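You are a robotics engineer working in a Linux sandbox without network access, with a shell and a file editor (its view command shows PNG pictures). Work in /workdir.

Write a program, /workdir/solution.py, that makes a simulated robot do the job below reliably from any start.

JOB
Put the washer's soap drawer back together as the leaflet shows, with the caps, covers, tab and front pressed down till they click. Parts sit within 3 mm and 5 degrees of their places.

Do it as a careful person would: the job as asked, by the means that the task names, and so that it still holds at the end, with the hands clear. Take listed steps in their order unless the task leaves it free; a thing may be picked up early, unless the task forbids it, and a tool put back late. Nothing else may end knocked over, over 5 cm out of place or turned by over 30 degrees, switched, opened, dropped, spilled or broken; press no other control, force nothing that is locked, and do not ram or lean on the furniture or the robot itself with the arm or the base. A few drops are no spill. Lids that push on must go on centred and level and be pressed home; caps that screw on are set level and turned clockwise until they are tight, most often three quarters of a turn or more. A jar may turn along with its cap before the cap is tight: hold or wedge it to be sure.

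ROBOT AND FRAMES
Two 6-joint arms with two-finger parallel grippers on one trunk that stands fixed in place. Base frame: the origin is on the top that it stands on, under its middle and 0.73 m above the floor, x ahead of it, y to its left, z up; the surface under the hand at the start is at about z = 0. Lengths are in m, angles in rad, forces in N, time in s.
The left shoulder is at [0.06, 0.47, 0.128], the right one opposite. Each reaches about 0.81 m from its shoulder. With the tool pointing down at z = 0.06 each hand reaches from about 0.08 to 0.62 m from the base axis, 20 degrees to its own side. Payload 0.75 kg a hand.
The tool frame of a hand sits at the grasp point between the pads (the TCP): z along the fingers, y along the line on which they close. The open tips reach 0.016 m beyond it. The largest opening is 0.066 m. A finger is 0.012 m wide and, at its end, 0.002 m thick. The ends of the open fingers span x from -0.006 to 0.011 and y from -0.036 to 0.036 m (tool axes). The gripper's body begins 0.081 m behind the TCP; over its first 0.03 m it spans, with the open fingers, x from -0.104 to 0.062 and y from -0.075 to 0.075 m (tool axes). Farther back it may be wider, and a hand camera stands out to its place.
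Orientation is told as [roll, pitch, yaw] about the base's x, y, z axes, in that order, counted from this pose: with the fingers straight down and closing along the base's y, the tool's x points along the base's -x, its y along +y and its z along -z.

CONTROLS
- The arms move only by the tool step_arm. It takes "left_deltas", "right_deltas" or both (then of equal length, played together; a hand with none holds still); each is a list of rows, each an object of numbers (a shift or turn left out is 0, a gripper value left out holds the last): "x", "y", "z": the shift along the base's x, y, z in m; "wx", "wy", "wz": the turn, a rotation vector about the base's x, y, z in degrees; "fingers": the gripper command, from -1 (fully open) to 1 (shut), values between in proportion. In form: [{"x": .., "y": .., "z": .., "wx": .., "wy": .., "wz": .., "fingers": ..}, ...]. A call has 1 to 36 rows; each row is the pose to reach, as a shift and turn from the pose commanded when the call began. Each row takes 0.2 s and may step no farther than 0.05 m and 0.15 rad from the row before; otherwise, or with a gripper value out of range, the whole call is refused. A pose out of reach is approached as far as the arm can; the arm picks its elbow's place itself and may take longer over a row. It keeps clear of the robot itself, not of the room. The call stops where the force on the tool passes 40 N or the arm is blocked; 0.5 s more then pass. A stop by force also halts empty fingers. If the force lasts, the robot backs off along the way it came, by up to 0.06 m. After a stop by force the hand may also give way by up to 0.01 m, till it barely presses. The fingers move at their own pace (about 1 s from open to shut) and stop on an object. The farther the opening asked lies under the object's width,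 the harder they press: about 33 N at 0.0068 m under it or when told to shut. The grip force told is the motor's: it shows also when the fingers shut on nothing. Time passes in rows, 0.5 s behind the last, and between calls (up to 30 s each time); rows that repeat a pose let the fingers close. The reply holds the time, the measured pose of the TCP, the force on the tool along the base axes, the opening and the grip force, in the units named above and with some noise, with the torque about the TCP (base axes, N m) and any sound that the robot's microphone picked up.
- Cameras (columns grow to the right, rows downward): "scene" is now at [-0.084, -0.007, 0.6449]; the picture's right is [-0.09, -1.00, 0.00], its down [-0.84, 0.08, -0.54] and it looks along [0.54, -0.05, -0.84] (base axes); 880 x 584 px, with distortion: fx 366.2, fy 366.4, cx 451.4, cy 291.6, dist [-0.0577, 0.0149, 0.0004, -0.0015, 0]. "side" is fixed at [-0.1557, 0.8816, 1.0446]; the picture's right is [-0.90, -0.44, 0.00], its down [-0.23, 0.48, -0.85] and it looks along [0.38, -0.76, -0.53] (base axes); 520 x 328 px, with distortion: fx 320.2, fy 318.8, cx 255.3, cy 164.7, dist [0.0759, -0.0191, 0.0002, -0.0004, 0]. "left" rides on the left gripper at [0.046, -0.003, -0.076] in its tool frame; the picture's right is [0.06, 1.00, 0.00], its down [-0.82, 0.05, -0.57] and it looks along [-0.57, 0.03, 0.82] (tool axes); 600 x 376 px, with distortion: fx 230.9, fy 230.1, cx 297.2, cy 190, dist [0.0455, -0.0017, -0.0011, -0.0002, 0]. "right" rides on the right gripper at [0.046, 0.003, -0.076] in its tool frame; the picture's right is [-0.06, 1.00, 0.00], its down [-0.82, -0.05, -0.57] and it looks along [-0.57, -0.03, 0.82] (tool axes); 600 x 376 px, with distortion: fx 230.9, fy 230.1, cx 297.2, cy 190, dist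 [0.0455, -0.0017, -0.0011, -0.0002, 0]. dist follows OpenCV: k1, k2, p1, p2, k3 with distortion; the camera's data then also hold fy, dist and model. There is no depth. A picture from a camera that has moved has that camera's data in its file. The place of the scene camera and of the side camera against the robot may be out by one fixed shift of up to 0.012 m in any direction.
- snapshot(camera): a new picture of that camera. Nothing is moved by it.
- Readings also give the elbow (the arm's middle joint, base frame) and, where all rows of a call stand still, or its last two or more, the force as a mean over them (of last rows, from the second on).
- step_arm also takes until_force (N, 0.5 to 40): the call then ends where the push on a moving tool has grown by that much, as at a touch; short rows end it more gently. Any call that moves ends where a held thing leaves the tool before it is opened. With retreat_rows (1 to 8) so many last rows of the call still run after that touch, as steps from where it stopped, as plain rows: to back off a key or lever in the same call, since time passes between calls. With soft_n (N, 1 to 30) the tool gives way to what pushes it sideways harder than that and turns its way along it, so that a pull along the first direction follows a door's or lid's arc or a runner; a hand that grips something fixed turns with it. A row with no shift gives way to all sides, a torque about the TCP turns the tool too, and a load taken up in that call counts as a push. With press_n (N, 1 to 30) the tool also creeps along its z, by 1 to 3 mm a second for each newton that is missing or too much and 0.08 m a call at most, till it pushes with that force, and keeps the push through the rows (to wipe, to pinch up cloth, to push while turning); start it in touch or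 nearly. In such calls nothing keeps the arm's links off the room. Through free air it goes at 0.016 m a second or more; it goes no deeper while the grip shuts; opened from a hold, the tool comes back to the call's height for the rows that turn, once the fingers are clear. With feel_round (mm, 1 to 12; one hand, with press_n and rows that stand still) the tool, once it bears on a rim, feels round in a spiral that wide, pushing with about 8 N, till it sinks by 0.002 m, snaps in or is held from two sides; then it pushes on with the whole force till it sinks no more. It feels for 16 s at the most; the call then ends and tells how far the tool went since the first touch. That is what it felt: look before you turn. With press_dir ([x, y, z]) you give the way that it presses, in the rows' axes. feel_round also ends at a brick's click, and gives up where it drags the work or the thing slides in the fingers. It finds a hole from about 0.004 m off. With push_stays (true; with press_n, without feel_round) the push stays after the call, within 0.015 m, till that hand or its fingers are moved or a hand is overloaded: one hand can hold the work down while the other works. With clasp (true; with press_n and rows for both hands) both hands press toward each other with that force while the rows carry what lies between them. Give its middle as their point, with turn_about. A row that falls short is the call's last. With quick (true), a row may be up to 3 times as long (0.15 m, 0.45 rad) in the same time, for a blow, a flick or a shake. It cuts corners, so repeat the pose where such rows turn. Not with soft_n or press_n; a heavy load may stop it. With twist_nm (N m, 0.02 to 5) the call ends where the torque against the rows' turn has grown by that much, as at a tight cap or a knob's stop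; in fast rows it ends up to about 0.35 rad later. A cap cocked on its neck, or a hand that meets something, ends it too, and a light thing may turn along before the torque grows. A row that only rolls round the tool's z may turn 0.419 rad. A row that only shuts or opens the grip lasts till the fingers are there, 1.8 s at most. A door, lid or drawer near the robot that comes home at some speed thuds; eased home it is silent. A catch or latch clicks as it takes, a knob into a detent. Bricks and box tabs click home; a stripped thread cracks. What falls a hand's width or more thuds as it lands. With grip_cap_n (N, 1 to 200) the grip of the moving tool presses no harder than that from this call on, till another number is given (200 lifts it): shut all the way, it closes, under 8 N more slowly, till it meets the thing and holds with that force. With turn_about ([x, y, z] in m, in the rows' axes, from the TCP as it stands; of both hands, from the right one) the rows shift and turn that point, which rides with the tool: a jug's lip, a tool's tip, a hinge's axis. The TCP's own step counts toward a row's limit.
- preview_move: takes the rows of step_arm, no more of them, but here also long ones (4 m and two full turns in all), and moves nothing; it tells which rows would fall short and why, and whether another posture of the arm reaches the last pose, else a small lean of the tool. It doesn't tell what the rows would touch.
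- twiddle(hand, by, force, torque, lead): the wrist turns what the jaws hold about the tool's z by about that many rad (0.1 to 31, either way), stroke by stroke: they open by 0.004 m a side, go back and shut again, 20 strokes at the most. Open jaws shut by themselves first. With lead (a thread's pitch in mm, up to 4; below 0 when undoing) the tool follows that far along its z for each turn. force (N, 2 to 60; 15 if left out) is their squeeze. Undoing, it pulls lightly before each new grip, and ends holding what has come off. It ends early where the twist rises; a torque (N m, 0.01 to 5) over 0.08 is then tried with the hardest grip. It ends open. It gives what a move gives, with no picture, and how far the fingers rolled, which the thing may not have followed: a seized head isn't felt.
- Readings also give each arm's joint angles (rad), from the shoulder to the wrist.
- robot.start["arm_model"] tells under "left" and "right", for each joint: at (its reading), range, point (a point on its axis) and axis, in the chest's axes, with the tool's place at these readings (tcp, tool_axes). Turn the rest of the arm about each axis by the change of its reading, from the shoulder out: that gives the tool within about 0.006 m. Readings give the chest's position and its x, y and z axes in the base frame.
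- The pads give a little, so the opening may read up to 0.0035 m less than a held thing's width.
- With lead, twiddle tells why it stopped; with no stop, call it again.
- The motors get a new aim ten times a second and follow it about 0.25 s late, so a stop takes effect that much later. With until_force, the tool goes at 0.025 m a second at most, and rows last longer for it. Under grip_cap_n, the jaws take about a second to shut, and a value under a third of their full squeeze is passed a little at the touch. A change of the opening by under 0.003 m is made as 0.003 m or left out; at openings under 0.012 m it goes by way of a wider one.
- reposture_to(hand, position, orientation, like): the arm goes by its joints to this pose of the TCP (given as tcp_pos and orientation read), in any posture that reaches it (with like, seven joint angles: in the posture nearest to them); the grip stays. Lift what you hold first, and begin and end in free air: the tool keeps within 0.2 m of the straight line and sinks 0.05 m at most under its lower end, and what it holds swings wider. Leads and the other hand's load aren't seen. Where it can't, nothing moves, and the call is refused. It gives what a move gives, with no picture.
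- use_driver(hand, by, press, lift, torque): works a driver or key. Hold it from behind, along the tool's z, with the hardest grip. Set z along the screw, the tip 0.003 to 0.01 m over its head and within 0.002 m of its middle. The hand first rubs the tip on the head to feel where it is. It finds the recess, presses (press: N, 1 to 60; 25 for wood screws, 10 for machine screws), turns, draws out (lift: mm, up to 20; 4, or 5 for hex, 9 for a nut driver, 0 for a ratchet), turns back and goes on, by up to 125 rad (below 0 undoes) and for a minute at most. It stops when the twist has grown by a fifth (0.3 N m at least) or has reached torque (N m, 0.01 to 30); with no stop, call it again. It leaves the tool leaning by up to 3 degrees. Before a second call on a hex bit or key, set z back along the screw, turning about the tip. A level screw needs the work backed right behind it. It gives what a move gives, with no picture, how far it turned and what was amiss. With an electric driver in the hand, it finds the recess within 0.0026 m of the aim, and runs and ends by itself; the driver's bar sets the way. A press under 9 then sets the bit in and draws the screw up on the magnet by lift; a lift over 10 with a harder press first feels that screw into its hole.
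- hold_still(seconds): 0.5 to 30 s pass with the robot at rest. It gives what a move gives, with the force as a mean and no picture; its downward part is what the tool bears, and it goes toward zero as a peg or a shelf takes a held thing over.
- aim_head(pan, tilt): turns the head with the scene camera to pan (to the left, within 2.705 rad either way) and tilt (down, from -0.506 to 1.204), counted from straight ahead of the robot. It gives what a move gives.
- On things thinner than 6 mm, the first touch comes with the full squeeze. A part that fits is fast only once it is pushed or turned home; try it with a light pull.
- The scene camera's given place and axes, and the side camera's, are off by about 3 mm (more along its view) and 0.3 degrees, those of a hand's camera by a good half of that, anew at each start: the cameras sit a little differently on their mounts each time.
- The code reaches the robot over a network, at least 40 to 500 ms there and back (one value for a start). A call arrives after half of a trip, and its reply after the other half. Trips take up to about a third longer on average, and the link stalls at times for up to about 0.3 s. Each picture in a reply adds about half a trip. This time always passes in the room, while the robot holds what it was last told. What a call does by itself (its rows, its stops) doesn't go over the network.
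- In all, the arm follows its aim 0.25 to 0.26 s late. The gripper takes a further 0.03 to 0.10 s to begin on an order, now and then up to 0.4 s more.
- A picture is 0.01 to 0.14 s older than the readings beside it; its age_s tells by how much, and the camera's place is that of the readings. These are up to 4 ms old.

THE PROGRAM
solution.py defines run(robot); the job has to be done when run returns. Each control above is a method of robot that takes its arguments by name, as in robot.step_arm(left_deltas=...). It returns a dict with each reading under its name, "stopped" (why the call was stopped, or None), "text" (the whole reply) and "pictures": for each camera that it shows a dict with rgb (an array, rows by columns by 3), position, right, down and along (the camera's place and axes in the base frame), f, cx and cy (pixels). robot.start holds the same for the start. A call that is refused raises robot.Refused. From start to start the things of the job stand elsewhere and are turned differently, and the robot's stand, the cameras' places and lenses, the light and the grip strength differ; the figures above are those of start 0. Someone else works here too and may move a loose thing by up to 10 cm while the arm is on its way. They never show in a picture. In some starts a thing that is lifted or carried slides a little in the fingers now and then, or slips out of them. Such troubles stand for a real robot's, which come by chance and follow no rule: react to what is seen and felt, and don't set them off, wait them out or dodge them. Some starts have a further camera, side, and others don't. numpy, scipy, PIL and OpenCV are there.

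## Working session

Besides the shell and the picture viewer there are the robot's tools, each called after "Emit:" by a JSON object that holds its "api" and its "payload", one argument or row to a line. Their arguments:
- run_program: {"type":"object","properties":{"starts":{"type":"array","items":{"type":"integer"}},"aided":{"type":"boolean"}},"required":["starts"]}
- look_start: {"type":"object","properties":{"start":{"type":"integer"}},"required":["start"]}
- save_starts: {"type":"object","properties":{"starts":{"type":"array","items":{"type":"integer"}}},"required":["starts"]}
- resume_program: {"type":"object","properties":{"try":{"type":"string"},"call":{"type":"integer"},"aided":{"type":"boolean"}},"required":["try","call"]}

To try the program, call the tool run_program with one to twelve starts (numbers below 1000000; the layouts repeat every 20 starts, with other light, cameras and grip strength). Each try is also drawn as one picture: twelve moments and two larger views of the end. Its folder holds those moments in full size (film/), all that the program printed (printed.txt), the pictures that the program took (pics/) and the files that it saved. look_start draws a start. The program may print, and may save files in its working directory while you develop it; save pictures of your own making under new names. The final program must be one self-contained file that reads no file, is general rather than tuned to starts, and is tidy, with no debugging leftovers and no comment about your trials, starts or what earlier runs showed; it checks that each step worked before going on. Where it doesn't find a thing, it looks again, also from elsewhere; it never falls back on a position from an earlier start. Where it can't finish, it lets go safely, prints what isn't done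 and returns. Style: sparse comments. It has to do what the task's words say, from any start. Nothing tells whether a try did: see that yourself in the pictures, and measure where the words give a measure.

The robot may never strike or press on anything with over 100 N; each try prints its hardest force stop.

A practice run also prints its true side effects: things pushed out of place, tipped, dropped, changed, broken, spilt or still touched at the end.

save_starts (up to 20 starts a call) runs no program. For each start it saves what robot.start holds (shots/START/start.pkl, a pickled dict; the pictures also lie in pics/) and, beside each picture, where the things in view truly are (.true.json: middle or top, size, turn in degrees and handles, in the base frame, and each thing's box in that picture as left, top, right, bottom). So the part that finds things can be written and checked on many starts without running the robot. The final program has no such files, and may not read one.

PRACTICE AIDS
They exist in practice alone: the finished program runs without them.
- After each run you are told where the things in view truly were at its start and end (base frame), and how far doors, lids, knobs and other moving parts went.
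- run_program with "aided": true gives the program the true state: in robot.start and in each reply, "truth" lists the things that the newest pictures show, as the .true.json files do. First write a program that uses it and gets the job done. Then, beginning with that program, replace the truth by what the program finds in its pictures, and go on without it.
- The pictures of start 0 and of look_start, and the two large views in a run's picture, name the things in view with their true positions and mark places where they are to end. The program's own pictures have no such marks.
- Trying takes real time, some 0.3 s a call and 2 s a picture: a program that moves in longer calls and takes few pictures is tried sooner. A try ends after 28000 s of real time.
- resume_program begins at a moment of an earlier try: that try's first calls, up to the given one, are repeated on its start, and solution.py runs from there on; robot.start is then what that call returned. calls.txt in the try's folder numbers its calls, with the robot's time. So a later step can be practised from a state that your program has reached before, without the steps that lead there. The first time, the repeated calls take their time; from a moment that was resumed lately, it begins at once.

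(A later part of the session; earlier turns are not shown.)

Emit:
{"api": "run_program", "payload": {
  "starts": [20,21,23,25,26,28,29,30,31,33,35,39],
  "aided": true
}}

```text
start 20: the program ran to its end; ended at 1782 s after 661 calls; force stops 0; side effects: none; picture: runs/014_start20/film.png
truly, at the start (base frame, m): soap drawer tub middle [0.375, -0.065, 0.029], turned -90.0 degrees; flow gate middle [0.393, -0.38, 0.044], turned -90.0 degrees; flow gate middle [0.346, -0.38, 0.044], turned -90.0 degrees; liquid soap cup middle [0.325, -0.265, 0.045], turned -90.0 degrees; long siphon cap middle [0.287, 0.251, 0.029], turned -88.0 degrees; bleach cover middle [0.429, 0.263, 0.021], turned -80.0 degrees; long siphon cap middle [0.289, 0.191, 0.029], turned -88.0 degrees; softener cover middle [0.403, 0.147, 0.021], turned -88.0 degrees; short siphon cap middle [0.291, 0.131, 0.026], turned -88.0 degrees; release tab middle [0.288, -0.38, 0.024], turned -90.0 degrees; drawer front panel middle [0.539, -0.375, 0.013], turned -91.0 degrees; ribbed drying mat middle [0.37, -0.325, 0.012], turned -90.0 degrees; small drying mat middle [0.367, 0.194, 0.004], turned -88.0 degrees; soap drawer leaflet middle [0.616, -0.023, 0.133], turned -93.0 degrees
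truly, at the end (base frame, m): soap drawer tub middle [0.379, -0.069, 0.029], turned -91.0 degrees; flow gate middle [0.438, -0.009, 0.04], turned -91.0 degrees; flow gate middle [0.174, -0.016, 0.036], turned -90.0 degrees; liquid soap cup middle [0.326, -0.008, 0.041], turned -91.0 degrees; long siphon cap middle [0.35, -0.069, 0.027], turned -141.0 degrees; bleach cover middle [0.327, -0.069, 0.064], turned -91.0 degrees; long siphon cap middle [0.379, -0.13, 0.027], turned -144.0 degrees; softener cover middle [0.341, -0.129, 0.064], turned -91.0 degrees; short siphon cap middle [0.314, -0.008, 0.028], turned -81.0 degrees; release tab middle [0.447, -0.07, 0.055], turned -91.0 degrees; drawer front panel middle [0.539, -0.375, 0.013], turned -91.0 degrees; ribbed drying mat middle [0.357, -0.329, 0.012], turned -92.0 degrees; small drying mat middle [0.367, 0.194, 0.004], turned -88.0 degrees
GAVE UP right gate
GAVE UP front panel

start 21: the program ran to its end; ended at 1078 s after 523 calls; force stops 0; side effects: none; picture: runs/014_start21/film.png
truly, at the start (base frame, m): soap drawer tub middle [0.375, -0.065, 0.029], turned -90.0 degrees; flow gate middle [0.395, -0.368, 0.044], turned -81.0 degrees; flow gate middle [0.348, -0.375, 0.044], turned -81.0 degrees; liquid soap cup middle [0.31, -0.265, 0.045], turned -81.0 degrees; long siphon cap middle [0.292, 0.245, 0.029], turned -90.0 degrees; bleach cover middle [0.405, 0.233, 0.021], turned -90.0 degrees; long siphon cap middle [0.292, 0.185, 0.029], turned -90.0 degrees; softener cover middle [0.405, 0.137, 0.021], turned -90.0 degrees; short siphon cap middle [0.292, 0.125, 0.026], turned -90.0 degrees; release tab middle [0.291, -0.384, 0.024], turned -81.0 degrees; drawer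 front panel middle [0.447, -0.305, 0.049], turned -81.0 degrees; small drying mat middle [0.37, 0.185, 0.004], turned -90.0 degrees; ribbed drying mat middle [0.364, -0.317, 0.012], turned -81.0 degrees; soap drawer leaflet middle [0.618, -0.099, 0.133], turned -93.0 degrees
truly, at the end (base frame, m): soap drawer tub middle [0.38, -0.071, 0.029], turned -91.0 degrees; flow gate middle [0.46, -0.133, 0.04], turned -91.0 degrees; flow gate middle [0.439, -0.012, 0.04], turned -91.0 degrees; liquid soap cup middle [0.329, -0.01, 0.041], turned -91.0 degrees; long siphon cap middle [0.351, -0.07, 0.027], turned -143.0 degrees; bleach cover middle [0.328, -0.07, 0.064], turned -91.0 degrees; long siphon cap middle [0.38, -0.131, 0.027], turned -157.0 degrees; softener cover middle [0.342, -0.131, 0.064], turned -91.0 degrees; short siphon cap middle [0.317, -0.01, 0.028], turned -85.0 degrees; release tab middle [0.448, -0.072, 0.055], turned -91.0 degrees; drawer front panel middle [0.26, -0.069, 0.043], turned -91.0 degrees; ribbed drying mat middle [0.345, -0.321, 0.012], turned -84.0 degrees; small drying mat middle [0.37, 0.185, 0.004], turned -90.0 degrees

start 23: the program ran to its end; ended at 1090 s after 515 calls; force stops 1, the hardest at 40 N; side effects: none; picture: runs/014_start23/film.png
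truly, at the start (base frame, m): soap drawer tub middle [0.375, -0.065, 0.029], turned -90.0 degrees; flow gate middle [0.394, -0.38, 0.044], turned -91.0 degrees; flow gate middle [0.347, -0.379, 0.044], turned -91.0 degrees; liquid soap cup middle [0.327, -0.264, 0.045], turned -91.0 degrees; long siphon cap middle [0.287, 0.238, 0.029], turned -88.0 degrees; bleach cover middle [0.4, 0.231, 0.021], turned -88.0 degrees; long siphon cap middle [0.289, 0.178, 0.029], turned -88.0 degrees; softener cover middle [0.404, 0.135, 0.021], turned -88.0 degrees; short siphon cap middle [0.292, 0.118, 0.026], turned -88.0 degrees; release tab middle [0.289, -0.379, 0.024], turned -91.0 degrees; drawer front panel middle [0.456, -0.325, 0.049], turned -91.0 degrees; small drying mat middle [0.367, 0.181, 0.004], turned -88.0 degrees; ribbed drying mat middle [0.371, -0.325, 0.012], turned -91.0 degrees; soap drawer leaflet middle [0.629, -0.081, 0.133], turned -93.0 degrees
truly, at the end (base frame, m): soap drawer tub middle [0.376, -0.067, 0.029], turned -90.0 degrees; flow gate middle [0.457, -0.127, 0.04], turned -89.0 degrees; flow gate middle [0.434, -0.007, 0.04], turned -90.0 degrees; liquid soap cup middle [0.324, -0.007, 0.041], turned -90.0 degrees; long siphon cap middle [0.347, -0.067, 0.027], turned -139.0 degrees; bleach cover middle [0.324, -0.068, 0.064], turned -90.0 degrees; long siphon cap middle [0.378, -0.128, 0.027], turned -139.0 degrees; softener cover middle [0.34, -0.128, 0.064], turned -90.0 degrees; short siphon cap middle [0.312, -0.007, 0.028], turned -83.0 degrees; release tab middle [0.444, -0.067, 0.055], turned -89.0 degrees; drawer front panel middle [0.256, -0.068, 0.043], turned -90.0 degrees; ribbed drying mat middle [0.354, -0.329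, 0.012], turned -92.0 degrees; small drying mat middle [0.367, 0.181, 0.004], turned -88.0 degrees

start 25: the program ran to its end; ended at 938 s after 511 calls; force stops 0; side effects: none; picture: runs/014_start25/film.png
truly, at the start (base frame, m): soap drawer tub middle [0.325, -0.065, 0.029], turned -90.0 degrees; flow gate middle [0.345, -0.369, 0.044], turned -83.0 degrees; flow gate middle [0.298, -0.374, 0.044], turned -83.0 degrees; liquid soap cup middle [0.263, -0.263, 0.045], turned -83.0 degrees; long siphon cap middle [0.242, 0.246, 0.029], turned -92.0 degrees; bleach cover middle [0.354, 0.231, 0.021], turned -92.0 degrees; long siphon cap middle [0.24, 0.186, 0.029], turned -92.0 degrees; softener cover middle [0.352, 0.135, 0.021], turned -92.0 degrees; short siphon cap middle [0.238, 0.126, 0.026], turned -92.0 degrees; release tab middle [0.24, -0.381, 0.024], turned -83.0 degrees; drawer front panel middle [0.426, -0.328, 0.049], turned -84.0 degrees; small drying mat middle [0.318, 0.184, 0.004], turned -92.0 degrees; ribbed drying mat middle [0.315, -0.317, 0.012], turned -83.0 degrees; soap drawer leaflet middle [0.571, -0.095, 0.133], turned -87.0 degrees
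truly, at the end (base frame, m): soap drawer tub middle [0.328, -0.073, 0.029], turned -89.0 degrees; flow gate middle [0.41, -0.133, 0.04], turned -89.0 degrees; flow gate middle [0.385, -0.012, 0.04], turned -89.0 degrees; liquid soap cup middle [0.274, -0.014, 0.041], turned -89.0 degrees; long siphon cap middle [0.329, -0.133, 0.027], turned -154.0 degrees; bleach cover middle [0.276, -0.074, 0.064], turned -89.0 degrees; long siphon cap middle [0.299, -0.073, 0.027], turned -128.0 degrees; softener cover middle [0.291, -0.134, 0.064], turned -89.0 degrees; short siphon cap middle [0.262, -0.014, 0.028], turned -100.0 degrees; release tab middle [0.396, -0.072, 0.055], turned -89.0 degrees; drawer front panel middle [0.208, -0.074, 0.043], turned -89.0 degrees; ribbed drying mat middle [0.297, -0.322, 0.012], turned -85.0 degrees; drying rod middle [0.325, 0.469, -0.141], turned 0.0 degrees; drying rod middle [0.325, 0.439, -0.141], turned 0.0 degrees; small drying mat middle [0.318, 0.184, 0.004], turned -91.0 degrees; rod board middle [0.325, 0.35, -0.154], turned -90.0 degrees

start 26: the program ran to its end; ended at 915 s after 528 calls; force stops 0; side effects: none; picture: runs/014_start26/film.png
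truly, at the start (base frame, m): soap drawer tub middle [0.375, -0.065, 0.029], turned -90.0 degrees; flow gate middle [0.398, -0.375, 0.044], turned -86.0 degrees; flow gate middle [0.351, -0.378, 0.044], turned -86.0 degrees; liquid soap cup middle [0.323, -0.265, 0.045], turned -86.0 degrees; long siphon cap middle [0.29, 0.241, 0.029], turned -92.0 degrees; bleach cover middle [0.402, 0.226, 0.021], turned -92.0 degrees; long siphon cap middle [0.288, 0.181, 0.029], turned -92.0 degrees; softener cover middle [0.4, 0.13, 0.021], turned -92.0 degrees; short siphon cap middle [0.286, 0.121, 0.026], turned -92.0 degrees; release tab middle [0.293, -0.382, 0.024], turned -86.0 degrees; drawer front panel middle [0.456, -0.316, 0.049], turned -86.0 degrees; small drying mat middle [0.366, 0.179, 0.004], turned -92.0 degrees; ribbed drying mat middle [0.371, -0.322, 0.012], turned -86.0 degrees; soap drawer leaflet middle [0.636, -0.083, 0.133], turned -91.0 degrees
truly, at the end (base frame, m): soap drawer tub middle [0.38, -0.069, 0.029], turned -90.0 degrees; flow gate middle [0.439, -0.008, 0.04], turned -90.0 degrees; flow gate middle [0.461, -0.13, 0.04], turned -90.0 degrees; liquid soap cup middle [0.328, -0.009, 0.041], turned -90.0 degrees; long siphon cap middle [0.381, -0.129, 0.027], turned -156.0 degrees; bleach cover middle [0.328, -0.068, 0.064], turned -90.0 degrees; long siphon cap middle [0.351, -0.069, 0.027], turned -143.0 degrees; softener cover middle [0.343, -0.129, 0.064], turned -90.0 degrees; short siphon cap middle [0.316, -0.009, 0.028], turned -97.0 degrees; release tab middle [0.448, -0.069, 0.055], turned -90.0 degrees; drawer front panel middle [0.26, -0.068, 0.043], turned -90.0 degrees; ribbed drying mat middle [0.351, -0.324, 0.012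], turned -88.0 degrees; small drying mat middle [0.366, 0.179, 0.004], turned -92.0 degrees

start 28: the program ran to its end; ended at 1046 s after 577 calls; force stops 0; side effects: none; picture: runs/014_start28/film.png
truly, at the start (base frame, m): soap drawer tub middle [0.375, -0.065, 0.029], turned -90.0 degrees; flow gate middle [0.393, -0.38, 0.044], turned -90.0 degrees; flow gate middle [0.346, -0.38, 0.044], turned -90.0 degrees; liquid soap cup middle [0.325, -0.265, 0.045], turned -90.0 degrees; long siphon cap middle [0.292, 0.245, 0.029], turned -90.0 degrees; bleach cover middle [0.405, 0.233, 0.021], turned -90.0 degrees; long siphon cap middle [0.292, 0.185, 0.029], turned -90.0 degrees; softener cover middle [0.405, 0.137, 0.021], turned -90.0 degrees; short siphon cap middle [0.292, 0.125, 0.026], turned -90.0 degrees; release tab middle [0.288, -0.38, 0.024], turned -90.0 degrees; drawer front panel middle [0.519, -0.277, 0.036], turned 105.0 degrees; small drying mat middle [0.37, 0.185, 0.004], turned -90.0 degrees; ribbed drying mat middle [0.37, -0.325, 0.012], turned -90.0 degrees; soap drawer leaflet middle [0.636, -0.065, 0.133], turned -90.0 degrees
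truly, at the end (base frame, m): soap drawer tub middle [0.38, -0.064, 0.029], turned -90.0 degrees; flow gate middle [0.461, -0.125, 0.04], turned -90.0 degrees; flow gate middle [0.439, -0.004, 0.04], turned -90.0 degrees; liquid soap cup middle [0.328, -0.003, 0.041], turned -90.0 degrees; long siphon cap middle [0.381, -0.125, 0.027], turned -156.0 degrees; bleach cover middle [0.328, -0.064, 0.064], turned -90.0 degrees; long siphon cap middle [0.351, -0.064, 0.027], turned -131.0 degrees; softener cover middle [0.343, -0.124, 0.064], turned -90.0 degrees; short siphon cap middle [0.316, -0.003, 0.028], turned -96.0 degrees; release tab middle [0.448, -0.064, 0.055], turned -90.0 degrees; drawer front panel middle [0.26, -0.064, 0.043], turned -90.0 degrees; ribbed drying mat middle [0.356, -0.329, 0.012], turned -92.0 degrees; small drying mat middle [0.37, 0.185, 0.004], turned -90.0 degrees

start 29: the program ran to its end; ended at 862 s after 492 calls; force stops 0; side effects: none; picture: runs/014_start29/film.png
truly, at the start (base frame, m): soap drawer tub middle [0.375, -0.065, 0.029], turned -90.0 degrees; flow gate middle [0.393, -0.38, 0.044], turned -90.0 degrees; flow gate middle [0.346, -0.38, 0.044], turned -90.0 degrees; liquid soap cup middle [0.325, -0.265, 0.045], turned -90.0 degrees; long siphon cap middle [0.286, 0.239, 0.029], turned -90.0 degrees; bleach cover middle [0.399, 0.226, 0.021], turned -90.0 degrees; long siphon cap middle [0.286, 0.179, 0.029], turned -90.0 degrees; softener cover middle [0.399, 0.13, 0.021], turned -90.0 degrees; short siphon cap middle [0.285, 0.119, 0.026], turned -90.0 degrees; release tab middle [0.288, -0.38, 0.024], turned -90.0 degrees; drawer front panel middle [0.454, -0.325, 0.049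], turned -90.0 degrees; small drying mat middle [0.364, 0.178, 0.004], turned -90.0 degrees; ribbed drying mat middle [0.37, -0.325, 0.012], turned -90.0 degrees; soap drawer leaflet middle [0.617, -0.008, 0.133], turned -91.0 degrees
truly, at the end (base frame, m): soap drawer tub middle [0.38, -0.065, 0.029], turned -90.0 degrees; flow gate middle [0.438, -0.005, 0.04], turned -90.0 degrees; flow gate middle [0.46, -0.126, 0.04], turned -90.0 degrees; liquid soap cup middle [0.327, -0.004, 0.041], turned -90.0 degrees; long siphon cap middle [0.38, -0.125, 0.027], turned -157.0 degrees; bleach cover middle [0.328, -0.064, 0.064], turned -90.0 degrees; long siphon cap middle [0.351, -0.065, 0.027], turned -138.0 degrees; softener cover middle [0.342, -0.125, 0.064], turned -90.0 degrees; short siphon cap middle [0.315, -0.004, 0.028], turned -85.0 degrees; release tab middle [0.448, -0.065, 0.055], turned -90.0 degrees; drawer front panel middle [0.26, -0.064, 0.043], turned -90.0 degrees; ribbed drying mat middle [0.35, -0.33, 0.012], turned -91.0 degrees; small drying mat middle [0.364, 0.178, 0.004], turned -90.0 degrees

start 30: the program ran to its end; ended at 889 s after 504 calls; force stops 0; side effects: none; picture: runs/014_start30/film.png
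truly, at the start (base frame, m): soap drawer tub middle [0.375, -0.065, 0.029], turned -90.0 degrees; flow gate middle [0.396, -0.382, 0.044], turned -89.0 degrees; flow gate middle [0.349, -0.383, 0.044], turned -89.0 degrees; liquid soap cup middle [0.322, -0.269, 0.045], turned -89.0 degrees; long siphon cap middle [0.292, 0.245, 0.029], turned -90.0 degrees; bleach cover middle [0.405, 0.233, 0.021], turned -90.0 degrees; long siphon cap middle [0.292, 0.185, 0.029], turned -90.0 degrees; softener cover middle [0.405, 0.137, 0.021], turned -90.0 degrees; short siphon cap middle [0.292, 0.125, 0.026], turned -90.0 degrees; release tab middle [0.287, -0.384, 0.024], turned -89.0 degrees; drawer front panel middle [0.452, -0.289, 0.049], turned -89.0 degrees; small drying mat middle [0.37, 0.185, 0.004], turned -90.0 degrees; ribbed drying mat middle [0.368, -0.328, 0.012], turned -89.0 degrees; soap drawer leaflet middle [0.609, -0.047, 0.133], turned -89.0 degrees
truly, at the end (base frame, m): soap drawer tub middle [0.377, -0.068, 0.029], turned -90.0 degrees; flow gate middle [0.436, -0.008, 0.04], turned -90.0 degrees; flow gate middle [0.457, -0.129, 0.04], turned -90.0 degrees; liquid soap cup middle [0.325, -0.007, 0.041], turned -91.0 degrees; long siphon cap middle [0.377, -0.128, 0.027], turned -142.0 degrees; bleach cover middle [0.325, -0.067, 0.064], turned -90.0 degrees; long siphon cap middle [0.348, -0.067, 0.027], turned -142.0 degrees; softener cover middle [0.34, -0.128, 0.064], turned -90.0 degrees; short siphon cap middle [0.313, -0.007, 0.028], turned -87.0 degrees; release tab middle [0.445, -0.068, 0.055], turned -90.0 degrees; drawer front panel middle [0.257, -0.067, 0.043], turned -90.0 degrees; ribbed drying mat middle [0.355, -0.33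, 0.012], turned -91.0 degrees; small drying mat middle [0.37, 0.185, 0.004], turned -90.0 degrees

start 31: the program ran to its end; ended at 1100 s after 536 calls; force stops 0; side effects: none; picture: runs/014_start31/film.png
truly, at the start (base frame, m): soap drawer tub middle [0.375, -0.065, 0.029], turned -90.0 degrees; flow gate middle [0.391, -0.367, 0.044], turned -86.0 degrees; flow gate middle [0.345, -0.371, 0.044], turned -86.0 degrees; liquid soap cup middle [0.315, -0.258, 0.045], turned -86.0 degrees; long siphon cap middle [0.292, 0.245, 0.029], turned -90.0 degrees; bleach cover middle [0.405, 0.233, 0.021], turned -90.0 degrees; long siphon cap middle [0.292, 0.185, 0.029], turned -90.0 degrees; softener cover middle [0.405, 0.137, 0.021], turned -90.0 degrees; short siphon cap middle [0.292, 0.125, 0.026], turned -90.0 degrees; release tab middle [0.287, -0.375, 0.024], turned -86.0 degrees; drawer front panel middle [0.449, -0.308, 0.049], turned -86.0 degrees; small drying mat middle [0.37, 0.185, 0.004], turned -90.0 degrees; ribbed drying mat middle [0.364, -0.314, 0.012], turned -86.0 degrees; soap drawer leaflet middle [0.625, -0.027, 0.133], turned -87.0 degrees
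truly, at the end (base frame, m): soap drawer tub middle [0.378, -0.068, 0.029], turned -91.0 degrees; flow gate middle [0.458, -0.129, 0.04], turned -91.0 degrees; flow gate middle [0.437, -0.008, 0.04], turned -91.0 degrees; liquid soap cup middle [0.326, -0.008, 0.041], turned -91.0 degrees; long siphon cap middle [0.378, -0.128, 0.027], turned -156.0 degrees; bleach cover middle [0.326, -0.068, 0.064], turned -91.0 degrees; long siphon cap middle [0.349, -0.068, 0.027], turned -136.0 degrees; softener cover middle [0.34, -0.128, 0.064], turned -91.0 degrees; short siphon cap middle [0.314, -0.007, 0.028], turned -86.0 degrees; release tab middle [0.446, -0.069, 0.055], turned -90.0 degrees; drawer front panel middle [0.258, -0.067, 0.043], turned -91.0 degrees; ribbed drying mat middle [0.344, -0.319, 0.012], turned -88.0 degrees; small drying mat middle [0.37, 0.185, 0.004], turned -90.0 degrees

start 33: the program ran to its end; ended at 1429 s after 789 calls; force stops 0; side effects: none; picture: runs/014_start33/film.png
truly, at the start (base frame, m): soap drawer tub middle [0.375, -0.065, 0.029], turned -90.0 degrees; flow gate middle [0.393, -0.38, 0.044], turned -90.0 degrees; flow gate middle [0.346, -0.38, 0.044], turned -90.0 degrees; liquid soap cup middle [0.325, -0.265, 0.045], turned -90.0 degrees; long siphon cap middle [0.285, 0.265, 0.018], turned -153.0 degrees; bleach cover middle [0.405, 0.233, 0.021], turned -90.0 degrees; long siphon cap middle [0.292, 0.185, 0.029], turned -90.0 degrees; softener cover middle [0.405, 0.137, 0.021], turned -90.0 degrees; short siphon cap middle [0.292, 0.125, 0.026], turned -90.0 degrees; release tab middle [0.288, -0.38, 0.024], turned -90.0 degrees; drawer front panel middle [0.455, -0.325, 0.049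], turned -90.0 degrees; small drying mat middle [0.37, 0.185, 0.004], turned -90.0 degrees; ribbed drying mat middle [0.37, -0.325, 0.012], turned -90.0 degrees; soap drawer leaflet middle [0.62, -0.025, 0.133], turned -93.0 degrees
truly, at the end (base frame, m): soap drawer tub middle [0.376, -0.07, 0.029], turned -90.0 degrees; flow gate middle [0.434, -0.01, 0.04], turned -90.0 degrees; flow gate middle [0.457, -0.13, 0.04], turned -90.0 degrees; liquid soap cup middle [0.324, -0.01, 0.041], turned -90.0 degrees; long siphon cap middle [0.171, -0.017, 0.009], turned 176.0 degrees; bleach cover middle [0.324, -0.07, 0.064], turned -90.0 degrees; long siphon cap middle [0.376, -0.13, 0.027], turned -161.0 degrees; softener cover middle [0.338, -0.13, 0.064], turned -90.0 degrees; short siphon cap middle [0.312, -0.01, 0.028], turned -86.0 degrees; release tab middle [0.444, -0.07, 0.055], turned -90.0 degrees; drawer front panel middle [0.256, -0.069, 0.043], turned -90.0 degrees; ribbed drying mat middle [0.353, -0.329, 0.012], turned -91.0 degrees; small drying mat middle [0.37, 0.185, 0.004], turned -90.0 degrees
GAVE UP bleach cap

start 35: the program ran to its end; ended at 968 s after 481 calls; force stops 0; side effects: none; picture: runs/014_start35/film.png
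truly, at the start (base frame, m): soap drawer tub middle [0.375, -0.065, 0.029], turned -90.0 degrees; flow gate middle [0.396, -0.365, 0.044], turned -82.0 degrees; flow gate middle [0.35, -0.372, 0.044], turned -82.0 degrees; liquid soap cup middle [0.313, -0.261, 0.045], turned -82.0 degrees; long siphon cap middle [0.292, 0.245, 0.029], turned -90.0 degrees; bleach cover middle [0.405, 0.233, 0.021], turned -90.0 degrees; long siphon cap middle [0.292, 0.185, 0.029], turned -90.0 degrees; softener cover middle [0.405, 0.137, 0.021], turned -90.0 degrees; short siphon cap middle [0.292, 0.125, 0.026], turned -90.0 degrees; release tab middle [0.292, -0.38, 0.024], turned -82.0 degrees; drawer front panel middle [0.449, -0.302, 0.049], turned -82.0 degrees; small drying mat middle [0.37, 0.185, 0.004], turned -90.0 degrees; ribbed drying mat middle [0.365, -0.314, 0.012], turned -82.0 degrees; soap drawer leaflet middle [0.621, -0.068, 0.133], turned -92.0 degrees
truly, at the end (base frame, m): soap drawer tub middle [0.379, -0.071, 0.029], turned -91.0 degrees; flow gate middle [0.46, -0.132, 0.04], turned -91.0 degrees; flow gate middle [0.438, -0.011, 0.04], turned -91.0 degrees; liquid soap cup middle [0.328, -0.01, 0.041], turned -91.0 degrees; long siphon cap middle [0.379, -0.131, 0.027], turned -159.0 degrees; bleach cover middle [0.327, -0.07, 0.064], turned -91.0 degrees; long siphon cap middle [0.35, -0.071, 0.027], turned -142.0 degrees; softener cover middle [0.341, -0.131, 0.064], turned -91.0 degrees; short siphon cap middle [0.316, -0.01, 0.028], turned -85.0 degrees; release tab middle [0.447, -0.072, 0.055], turned -91.0 degrees; drawer front panel middle [0.259, -0.069, 0.043], turned -91.0 degrees; ribbed drying mat middle [0.35, -0.318, 0.012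], turned -84.0 degrees; small drying mat middle [0.37, 0.185, 0.004], turned -90.0 degrees

start 39: the program ran to its end; ended at 1030 s after 508 calls; force stops 0; side effects: none; picture: runs/014_start39/film.png
truly, at the start (base frame, m): soap drawer tub middle [0.375, -0.065, 0.029], turned -90.0 degrees; flow gate middle [0.393, -0.385, 0.044], turned -87.0 degrees; flow gate middle [0.346, -0.388, 0.044], turned -87.0 degrees; liquid soap cup middle [0.319, -0.274, 0.045], turned -87.0 degrees; long siphon cap middle [0.305, 0.238, 0.018], turned 35.0 degrees; bleach cover middle [0.405, 0.233, 0.021], turned -90.0 degrees; long siphon cap middle [0.292, 0.185, 0.029], turned -90.0 degrees; softener cover middle [0.405, 0.137, 0.021], turned -90.0 degrees; short siphon cap middle [0.292, 0.125, 0.026], turned -90.0 degrees; release tab middle [0.288, -0.391, 0.024], turned -87.0 degrees; drawer front panel middle [0.452, -0.327, 0.049], turned -87.0 degrees; small drying mat middle [0.37, 0.185, 0.004], turned -90.0 degrees; soap drawer leaflet middle [0.635, -0.037, 0.133], turned -92.0 degrees; ribbed drying mat middle [0.367, -0.331, 0.012], turned -87.0 degrees
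truly, at the end (base frame, m): soap drawer tub middle [0.38, -0.069, 0.029], turned -90.0 degrees; flow gate middle [0.461, -0.13, 0.04], turned -90.0 degrees; flow gate middle [0.438, -0.009, 0.04], turned -90.0 degrees; liquid soap cup middle [0.328, -0.009, 0.041], turned -90.0 degrees; long siphon cap middle [0.381, -0.13, 0.027], turned -23.0 degrees; bleach cover middle [0.328, -0.069, 0.064], turned -90.0 degrees; long siphon cap middle [0.351, -0.069, 0.027], turned -143.0 degrees; softener cover middle [0.343, -0.129, 0.064], turned -90.0 degrees; short siphon cap middle [0.316, -0.009, 0.028], turned -85.0 degrees; release tab middle [0.448, -0.069, 0.055], turned -90.0 degrees; drawer front panel middle [0.26, -0.069, 0.043], turned -90.0 degrees; ribbed drying mat middle [0.352, -0.335, 0.012], turned -89.0 degrees; small drying mat middle [0.37, 0.185, 0.004], turned -90.0 degrees
```

```bash
cd /workdir; cp -r dev/src dev/src_v4; python3 dev/sumry.py 014
```

```text
== 014_start20 1782s 23:NOTE top True 1.0 | 33:bleach_cap:Lt | 53:bleach_cap:Rs | 79:PRESS bleach cap | 91:snap | 100:NOTE top True 1.0 | 108:softener_cap:Lt | 125:softener_cap:Rs | 157:PRESS softener cap | 168:snap | 185:softener_cover:Lt | 203:softener_cover:Rs | 225:snap | 244:bleach_cover:Lt | 255:! the bleach cover is not where it was seen | 268:bleach_cover:Rs | 287:snap | 305:right_gate:Rs | 330:! the right gate did not go in | 332:PUT_AWAY right gate | 348:! the right gate is gone | 356:! the right gate is not where it was seen********** | 416:GAVE UP right gate | 431:left_gate:Rs(24) | 475:liquid_cup:Rs(16) | 517:release_tab:Rs | 536:! the release tab did not go in | 538:release_tab:Rs | 555:snap | 566:NOTE top True 1.0 | 574:short_cap:Ls | 599:snap | 608:! no hand can bring the front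 panel from where it is to its ************* | 660:GAVE UP front panel | 661:END cpu 574.364827093
== 014_start21 1078s 23:NOTE top True 1.0 | 33:bleach_cap:Lt | 52:bleach_cap:Rs | 73:snap | 75:pop | 77:snap | 84:NOTE top True 1.0 | 92:softener_cap:Lt | 109:softener_cap:Rs | 141:PRESS softener cap | 152:snap | 167:softener_cover:Lt | 186:softener_cover:Rs | 204:snap | 221:bleach_cover:Lt | 243:bleach_cover:Rs | 258:snap | 277:right_gate:Rs | 319:left_gate:Rs(24) | 367:liquid_cup:Rs(16) | 405:release_tab:Rs | 430:snap | 441:NOTE top True 1.0 | 452:short_cap:Ls | 477:snap | 498:front_panel:Rs | 517:snap | 523:END cpu 69.394366745
== 014_start23 1090s 23:NOTE top True 1.0 | 31:bleach_cap:Lt | 49:bleach_cap:Rs | 76:stopped in row 3 (right hand): the force on the tool passed its limit at 40 | 79:PRESS bleach cap | 89:snap | 98:NOTE top True 1.0 | 106:softener_cap:Lt | 125:softener_cap:Rs | 145:snap | 165:softener_cover:Lt | 186:softener_cover:Rs | 199:snap | 218:bleach_cover:Lt | 238:bleach_cover:Rs | 259:snap | 277:right_gate:Rs | 316:left_gate:Rs(24) | 360:liquid_cup:Rs | 401:release_tab:Rs | 426:snap | 437:NOTE top True 1.0 | 447:short_cap:Ls | 471:snap | 490:front_panel:Rs | 509:snap | 515:END cpu 73.927491197
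== 014_start25 938s 23:NOTE top True 1.0 | 33:bleach_cap:Lt | 50:bleach_cap:Rs | 82:PRESS bleach cap | 90:snap | 99:NOTE top True 1.0 | 107:softener_cap:Lt | 127:softener_cap:Rs | 145:snap | 166:softener_cover:Lt | 186:softener_cover:Rs(16) | 204:snap | 224:bleach_cover:Lt | 243:bleach_cover:Rs | 257:snap | 275:right_gate:Rs | 315:left_gate:Rs | 353:liquid_cup:Rs | 392:release_tab:Rs | 406:! the release tab did not go in | 408:release_tab:Rs | 427:snap | 438:NOTE top True 1.0 | 446:short_cap:Ls | 471:snap | 488:front_panel:Rs | 505:snap | 511:END cpu 75.127976812
== 014_start26 915s 23:NOTE top True 1.0 | 34:bleach_cap:Lt | 54:bleach_cap:Rs | 74:snap | 75:pop | 78:PRESS bleach cap | 89:snap | 98:NOTE top True 1.0 | 106:softener_cap:Lt | 124:softener_cap:Rs | 155:PRESS softener cap | 165:snap | 180:softener_cover:Lt | 201:softener_cover:Rs | 221:snap | 238:bleach_cover:Lt | 239:stopped in row 20 (left hand): the held thing left the tool;  | 239:! the left hand was stopped on its way | 251:bleach_cover:Rs | 268:snap | 286:right_gate:Rs | 329:left_gate:Rs(25) | 333:! the left gate has slid in the fingers | 335:left_gate:Rs(25) | 377:liquid_cup:Rs(16) | 421:release_tab:Rs | 441:snap | 452:NOTE top True 1.0 | 460:short_cap:Ls | 482:snap | 499:front_panel:Rs | 503:! the front panel has slid in the fingers | 505:front_panel:Rs | 522:snap | 528:END cpu 77.6239897
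== 014_start28 1046s 23:NOTE top True 1.0 | 33:bleach_cap:Lt | 56:bleach_cap:Rs | 87:snap | 88:pop | 91:PRESS bleach cap | 101:snap | 110:NOTE top True 1.0 | 118:softener_cap:Lt | 138:softener_cap:Rs | 168:snap | 188:softener_cover:Lt | 209:softener_cover:Rs | 235:snap | 252:bleach_cover:Lt | 271:bleach_cover:Rs | 286:snap | 304:right_gate:Rs | 345:left_gate:Rs(25) | 389:liquid_cup:Rs(16) | 433:release_tab:Rs | 458:snap | 469:NOTE top True 1.0 | 477:short_cap:Ls | 497:snap | 515:front_panel:Rt(27)* | 551:front_panel:Rs | 571:snap | 577:END cpu 102.822478679
== 014_start29 862s 23:NOTE top True 1.0 | 31:bleach_cap:Lt | 50:bleach_cap:Rs | 82:PRESS bleach cap | 93:snap | 102:NOTE top True 1.0 | 110:softener_cap:Lt | 127:softener_cap:Rs | 145:snap | 162:softener_cover:Lt | 182:softener_cover:Rs | 194:snap | 211:bleach_cover:Lt | 212:stopped in row 20 (left hand): the held thing left the tool;  | 212:! the left hand was stopped on its way | 224:bleach_cover:Rs | 240:snap | 259:right_gate:Rs | 301:left_gate:Rs(25) | 344:liquid_cup:Rs(16) | 381:release_tab:Rs | 405:snap | 416:NOTE top True 1.0 | 424:short_cap:Ls | 446:snap | 466:front_panel:Rs | 486:snap | 492:END cpu 76.090823832
== 014_start30 889s 23:NOTE top True 1.0 | 31:bleach_cap:Lt | 50:bleach_cap:Rs | 71:snap | 72:pop | 75:PRESS bleach cap | 84:snap | 93:NOTE top True 1.0 | 101:softener_cap:Lt | 118:softener_cap:Rs | 140:snap | 141:pop | 143:snap | 160:softener_cover:Lt | 179:softener_cover:Rs | 183:! the softener cover has slid in the fingers | 185:softener_cover:Rs | 198:snap | 215:bleach_cover:Lt | 235:bleach_cover:Rs | 251:snap | 270:right_gate:Rs | 310:left_gate:Rs(24) | 354:liquid_cup:Rs(16) | 393:release_tab:Rs | 414:snap | 424:NOTE top True 1.0 | 432:short_cap:Ls | 457:snap | 477:front_panel:Rs | 498:snap | 504:END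 cpu 73.74793905
== 014_start31 1100s 23:NOTE top True 1.0 | 31:bleach_cap:Lt | 48:bleach_cap:Rs | 78:PRESS bleach cap | 89:snap | 98:NOTE top True 1.0 | 109:softener_cap:Lt | 128:softener_cap:Rs | 146:snap | 163:softener_cover:Lt | 184:softener_cover:Rs | 198:snap | 215:bleach_cover:Lt | 235:bleach_cover:Rs | 254:snap | 274:right_gate:Rs | 313:left_gate:Rs(25) | 357:liquid_cup:Rs(16) | 403:release_tab:Rs | 422:! the release tab did not go in | 424:release_tab:Rs | 444:snap | 455:NOTE top True 1.0 | 463:short_cap:Ls | 485:snap | 505:front_panel:Rs | 513:! the front panel has slid in the fingers | 515:front_panel:Rs | 530:snap | 536:END cpu 74.055492651
== 014_start33 1429s 21:nofind:left* | 29:NOTE top False 0.0 | 35:bleach_cap:Lt | 44:NOTE top True -0.0 | 53:PUT_AWAY bleach cap | 68:NOTE top True 0.0 | 78:PUT_AWAY bleach cap | 93:NOTE top True -0.0 | 102:PUT_AWAY bleach cap | 118:NOTE top True -0.0 | 128:PUT_AWAY bleach cap | 144:NOTE top True -0.0 | 153:PUT_AWAY bleach cap | 168:NOTE top False 0.0 | 174:bleach_cap:Rt | 185:NOTE top True 0.0 | 195:PUT_AWAY bleach cap | 212:NOTE top True -0.0 | 221:PUT_AWAY bleach cap | 237:NOTE top True -0.0 | 245:PUT_AWAY bleach cap | 261:NOTE top True -0.0 | 271:PUT_AWAY bleach cap | 286:NOTE top True 0.0 | 296:PUT_AWAY bleach cap | 313:NOTE top True -0.0 | 323:PUT_AWAY bleach cap | 339:NOTE top True -0.0 | 348:PUT_AWAY bleach cap | 357:GAVE UP bleach cap | 363:NOTE top True 1.0 | 373:softener_cap:Lt | 393:softener_cap:Rs | 415:snap | 435:softener_cover:Lt | 454:softener_cover:Rs | 470:snap | 487:bleach_cover:Lt | 505:bleach_cover:Rs | 520:snap | 539:right_gate:Rs | 582:left_gate:Rs(24) | 625:liquid_cup:Rt | 643:liquid_cup:Rs | 684:release_tab:Rs | 703:snap | 713:NOTE top True 1.0 | 724:short_cap:Ls | 748:snap | 768:front_panel:Rs | 783:snap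 | 789:END cpu 95.086171522
== 014_start35 968s 23:NOTE top True 1.0 | 31:bleach_cap:Lt | 50:bleach_cap:Rs | 72:snap | 83:NOTE top True 1.0 | 91:softener_cap:Lt | 109:softener_cap:Rs | 136:snap | 137:pop | 139:snap | 153:softener_cover:Lt | 172:softener_cover:Rs | 188:snap | 205:bleach_cover:Lt | 223:bleach_cover:Rs | 236:snap | 256:right_gate:Rs | 297:left_gate:Rs(24) | 340:liquid_cup:Rs | 377:release_tab:Rs | 396:snap | 407:NOTE top True 1.0 | 417:short_cap:Ls | 438:snap | 458:front_panel:Rs | 475:snap | 481:END cpu 72.465233316
== 014_start39 1030s 23:NOTE top True 1.0 | 31:bleach_cap:Lt | 50:bleach_cap:Rs | 73:snap | 74:pop | 77:PRESS bleach cap | 84:snap | 93:NOTE top True 0.0 | 102:softener_cap:Lt(32) | 120:softener_cap:Rs | 138:snap | 157:softener_cover:Lt | 181:softener_cover:Rs | 199:snap | 216:bleach_cover:Lt | 234:bleach_cover:Rs | 238:! the bleach cover has slid in the fingers | 240:bleach_cover:Rs | 254:snap | 273:right_gate:Rs | 314:left_gate:Rs(24) | 356:liquid_cup:Rs(16) | 402:release_tab:Rs | 421:snap | 432:NOTE top True 1.0 | 443:short_cap:Ls | 465:snap | 485:front_panel:Rs | 502:snap | 508:END cpu 73.394435588
```

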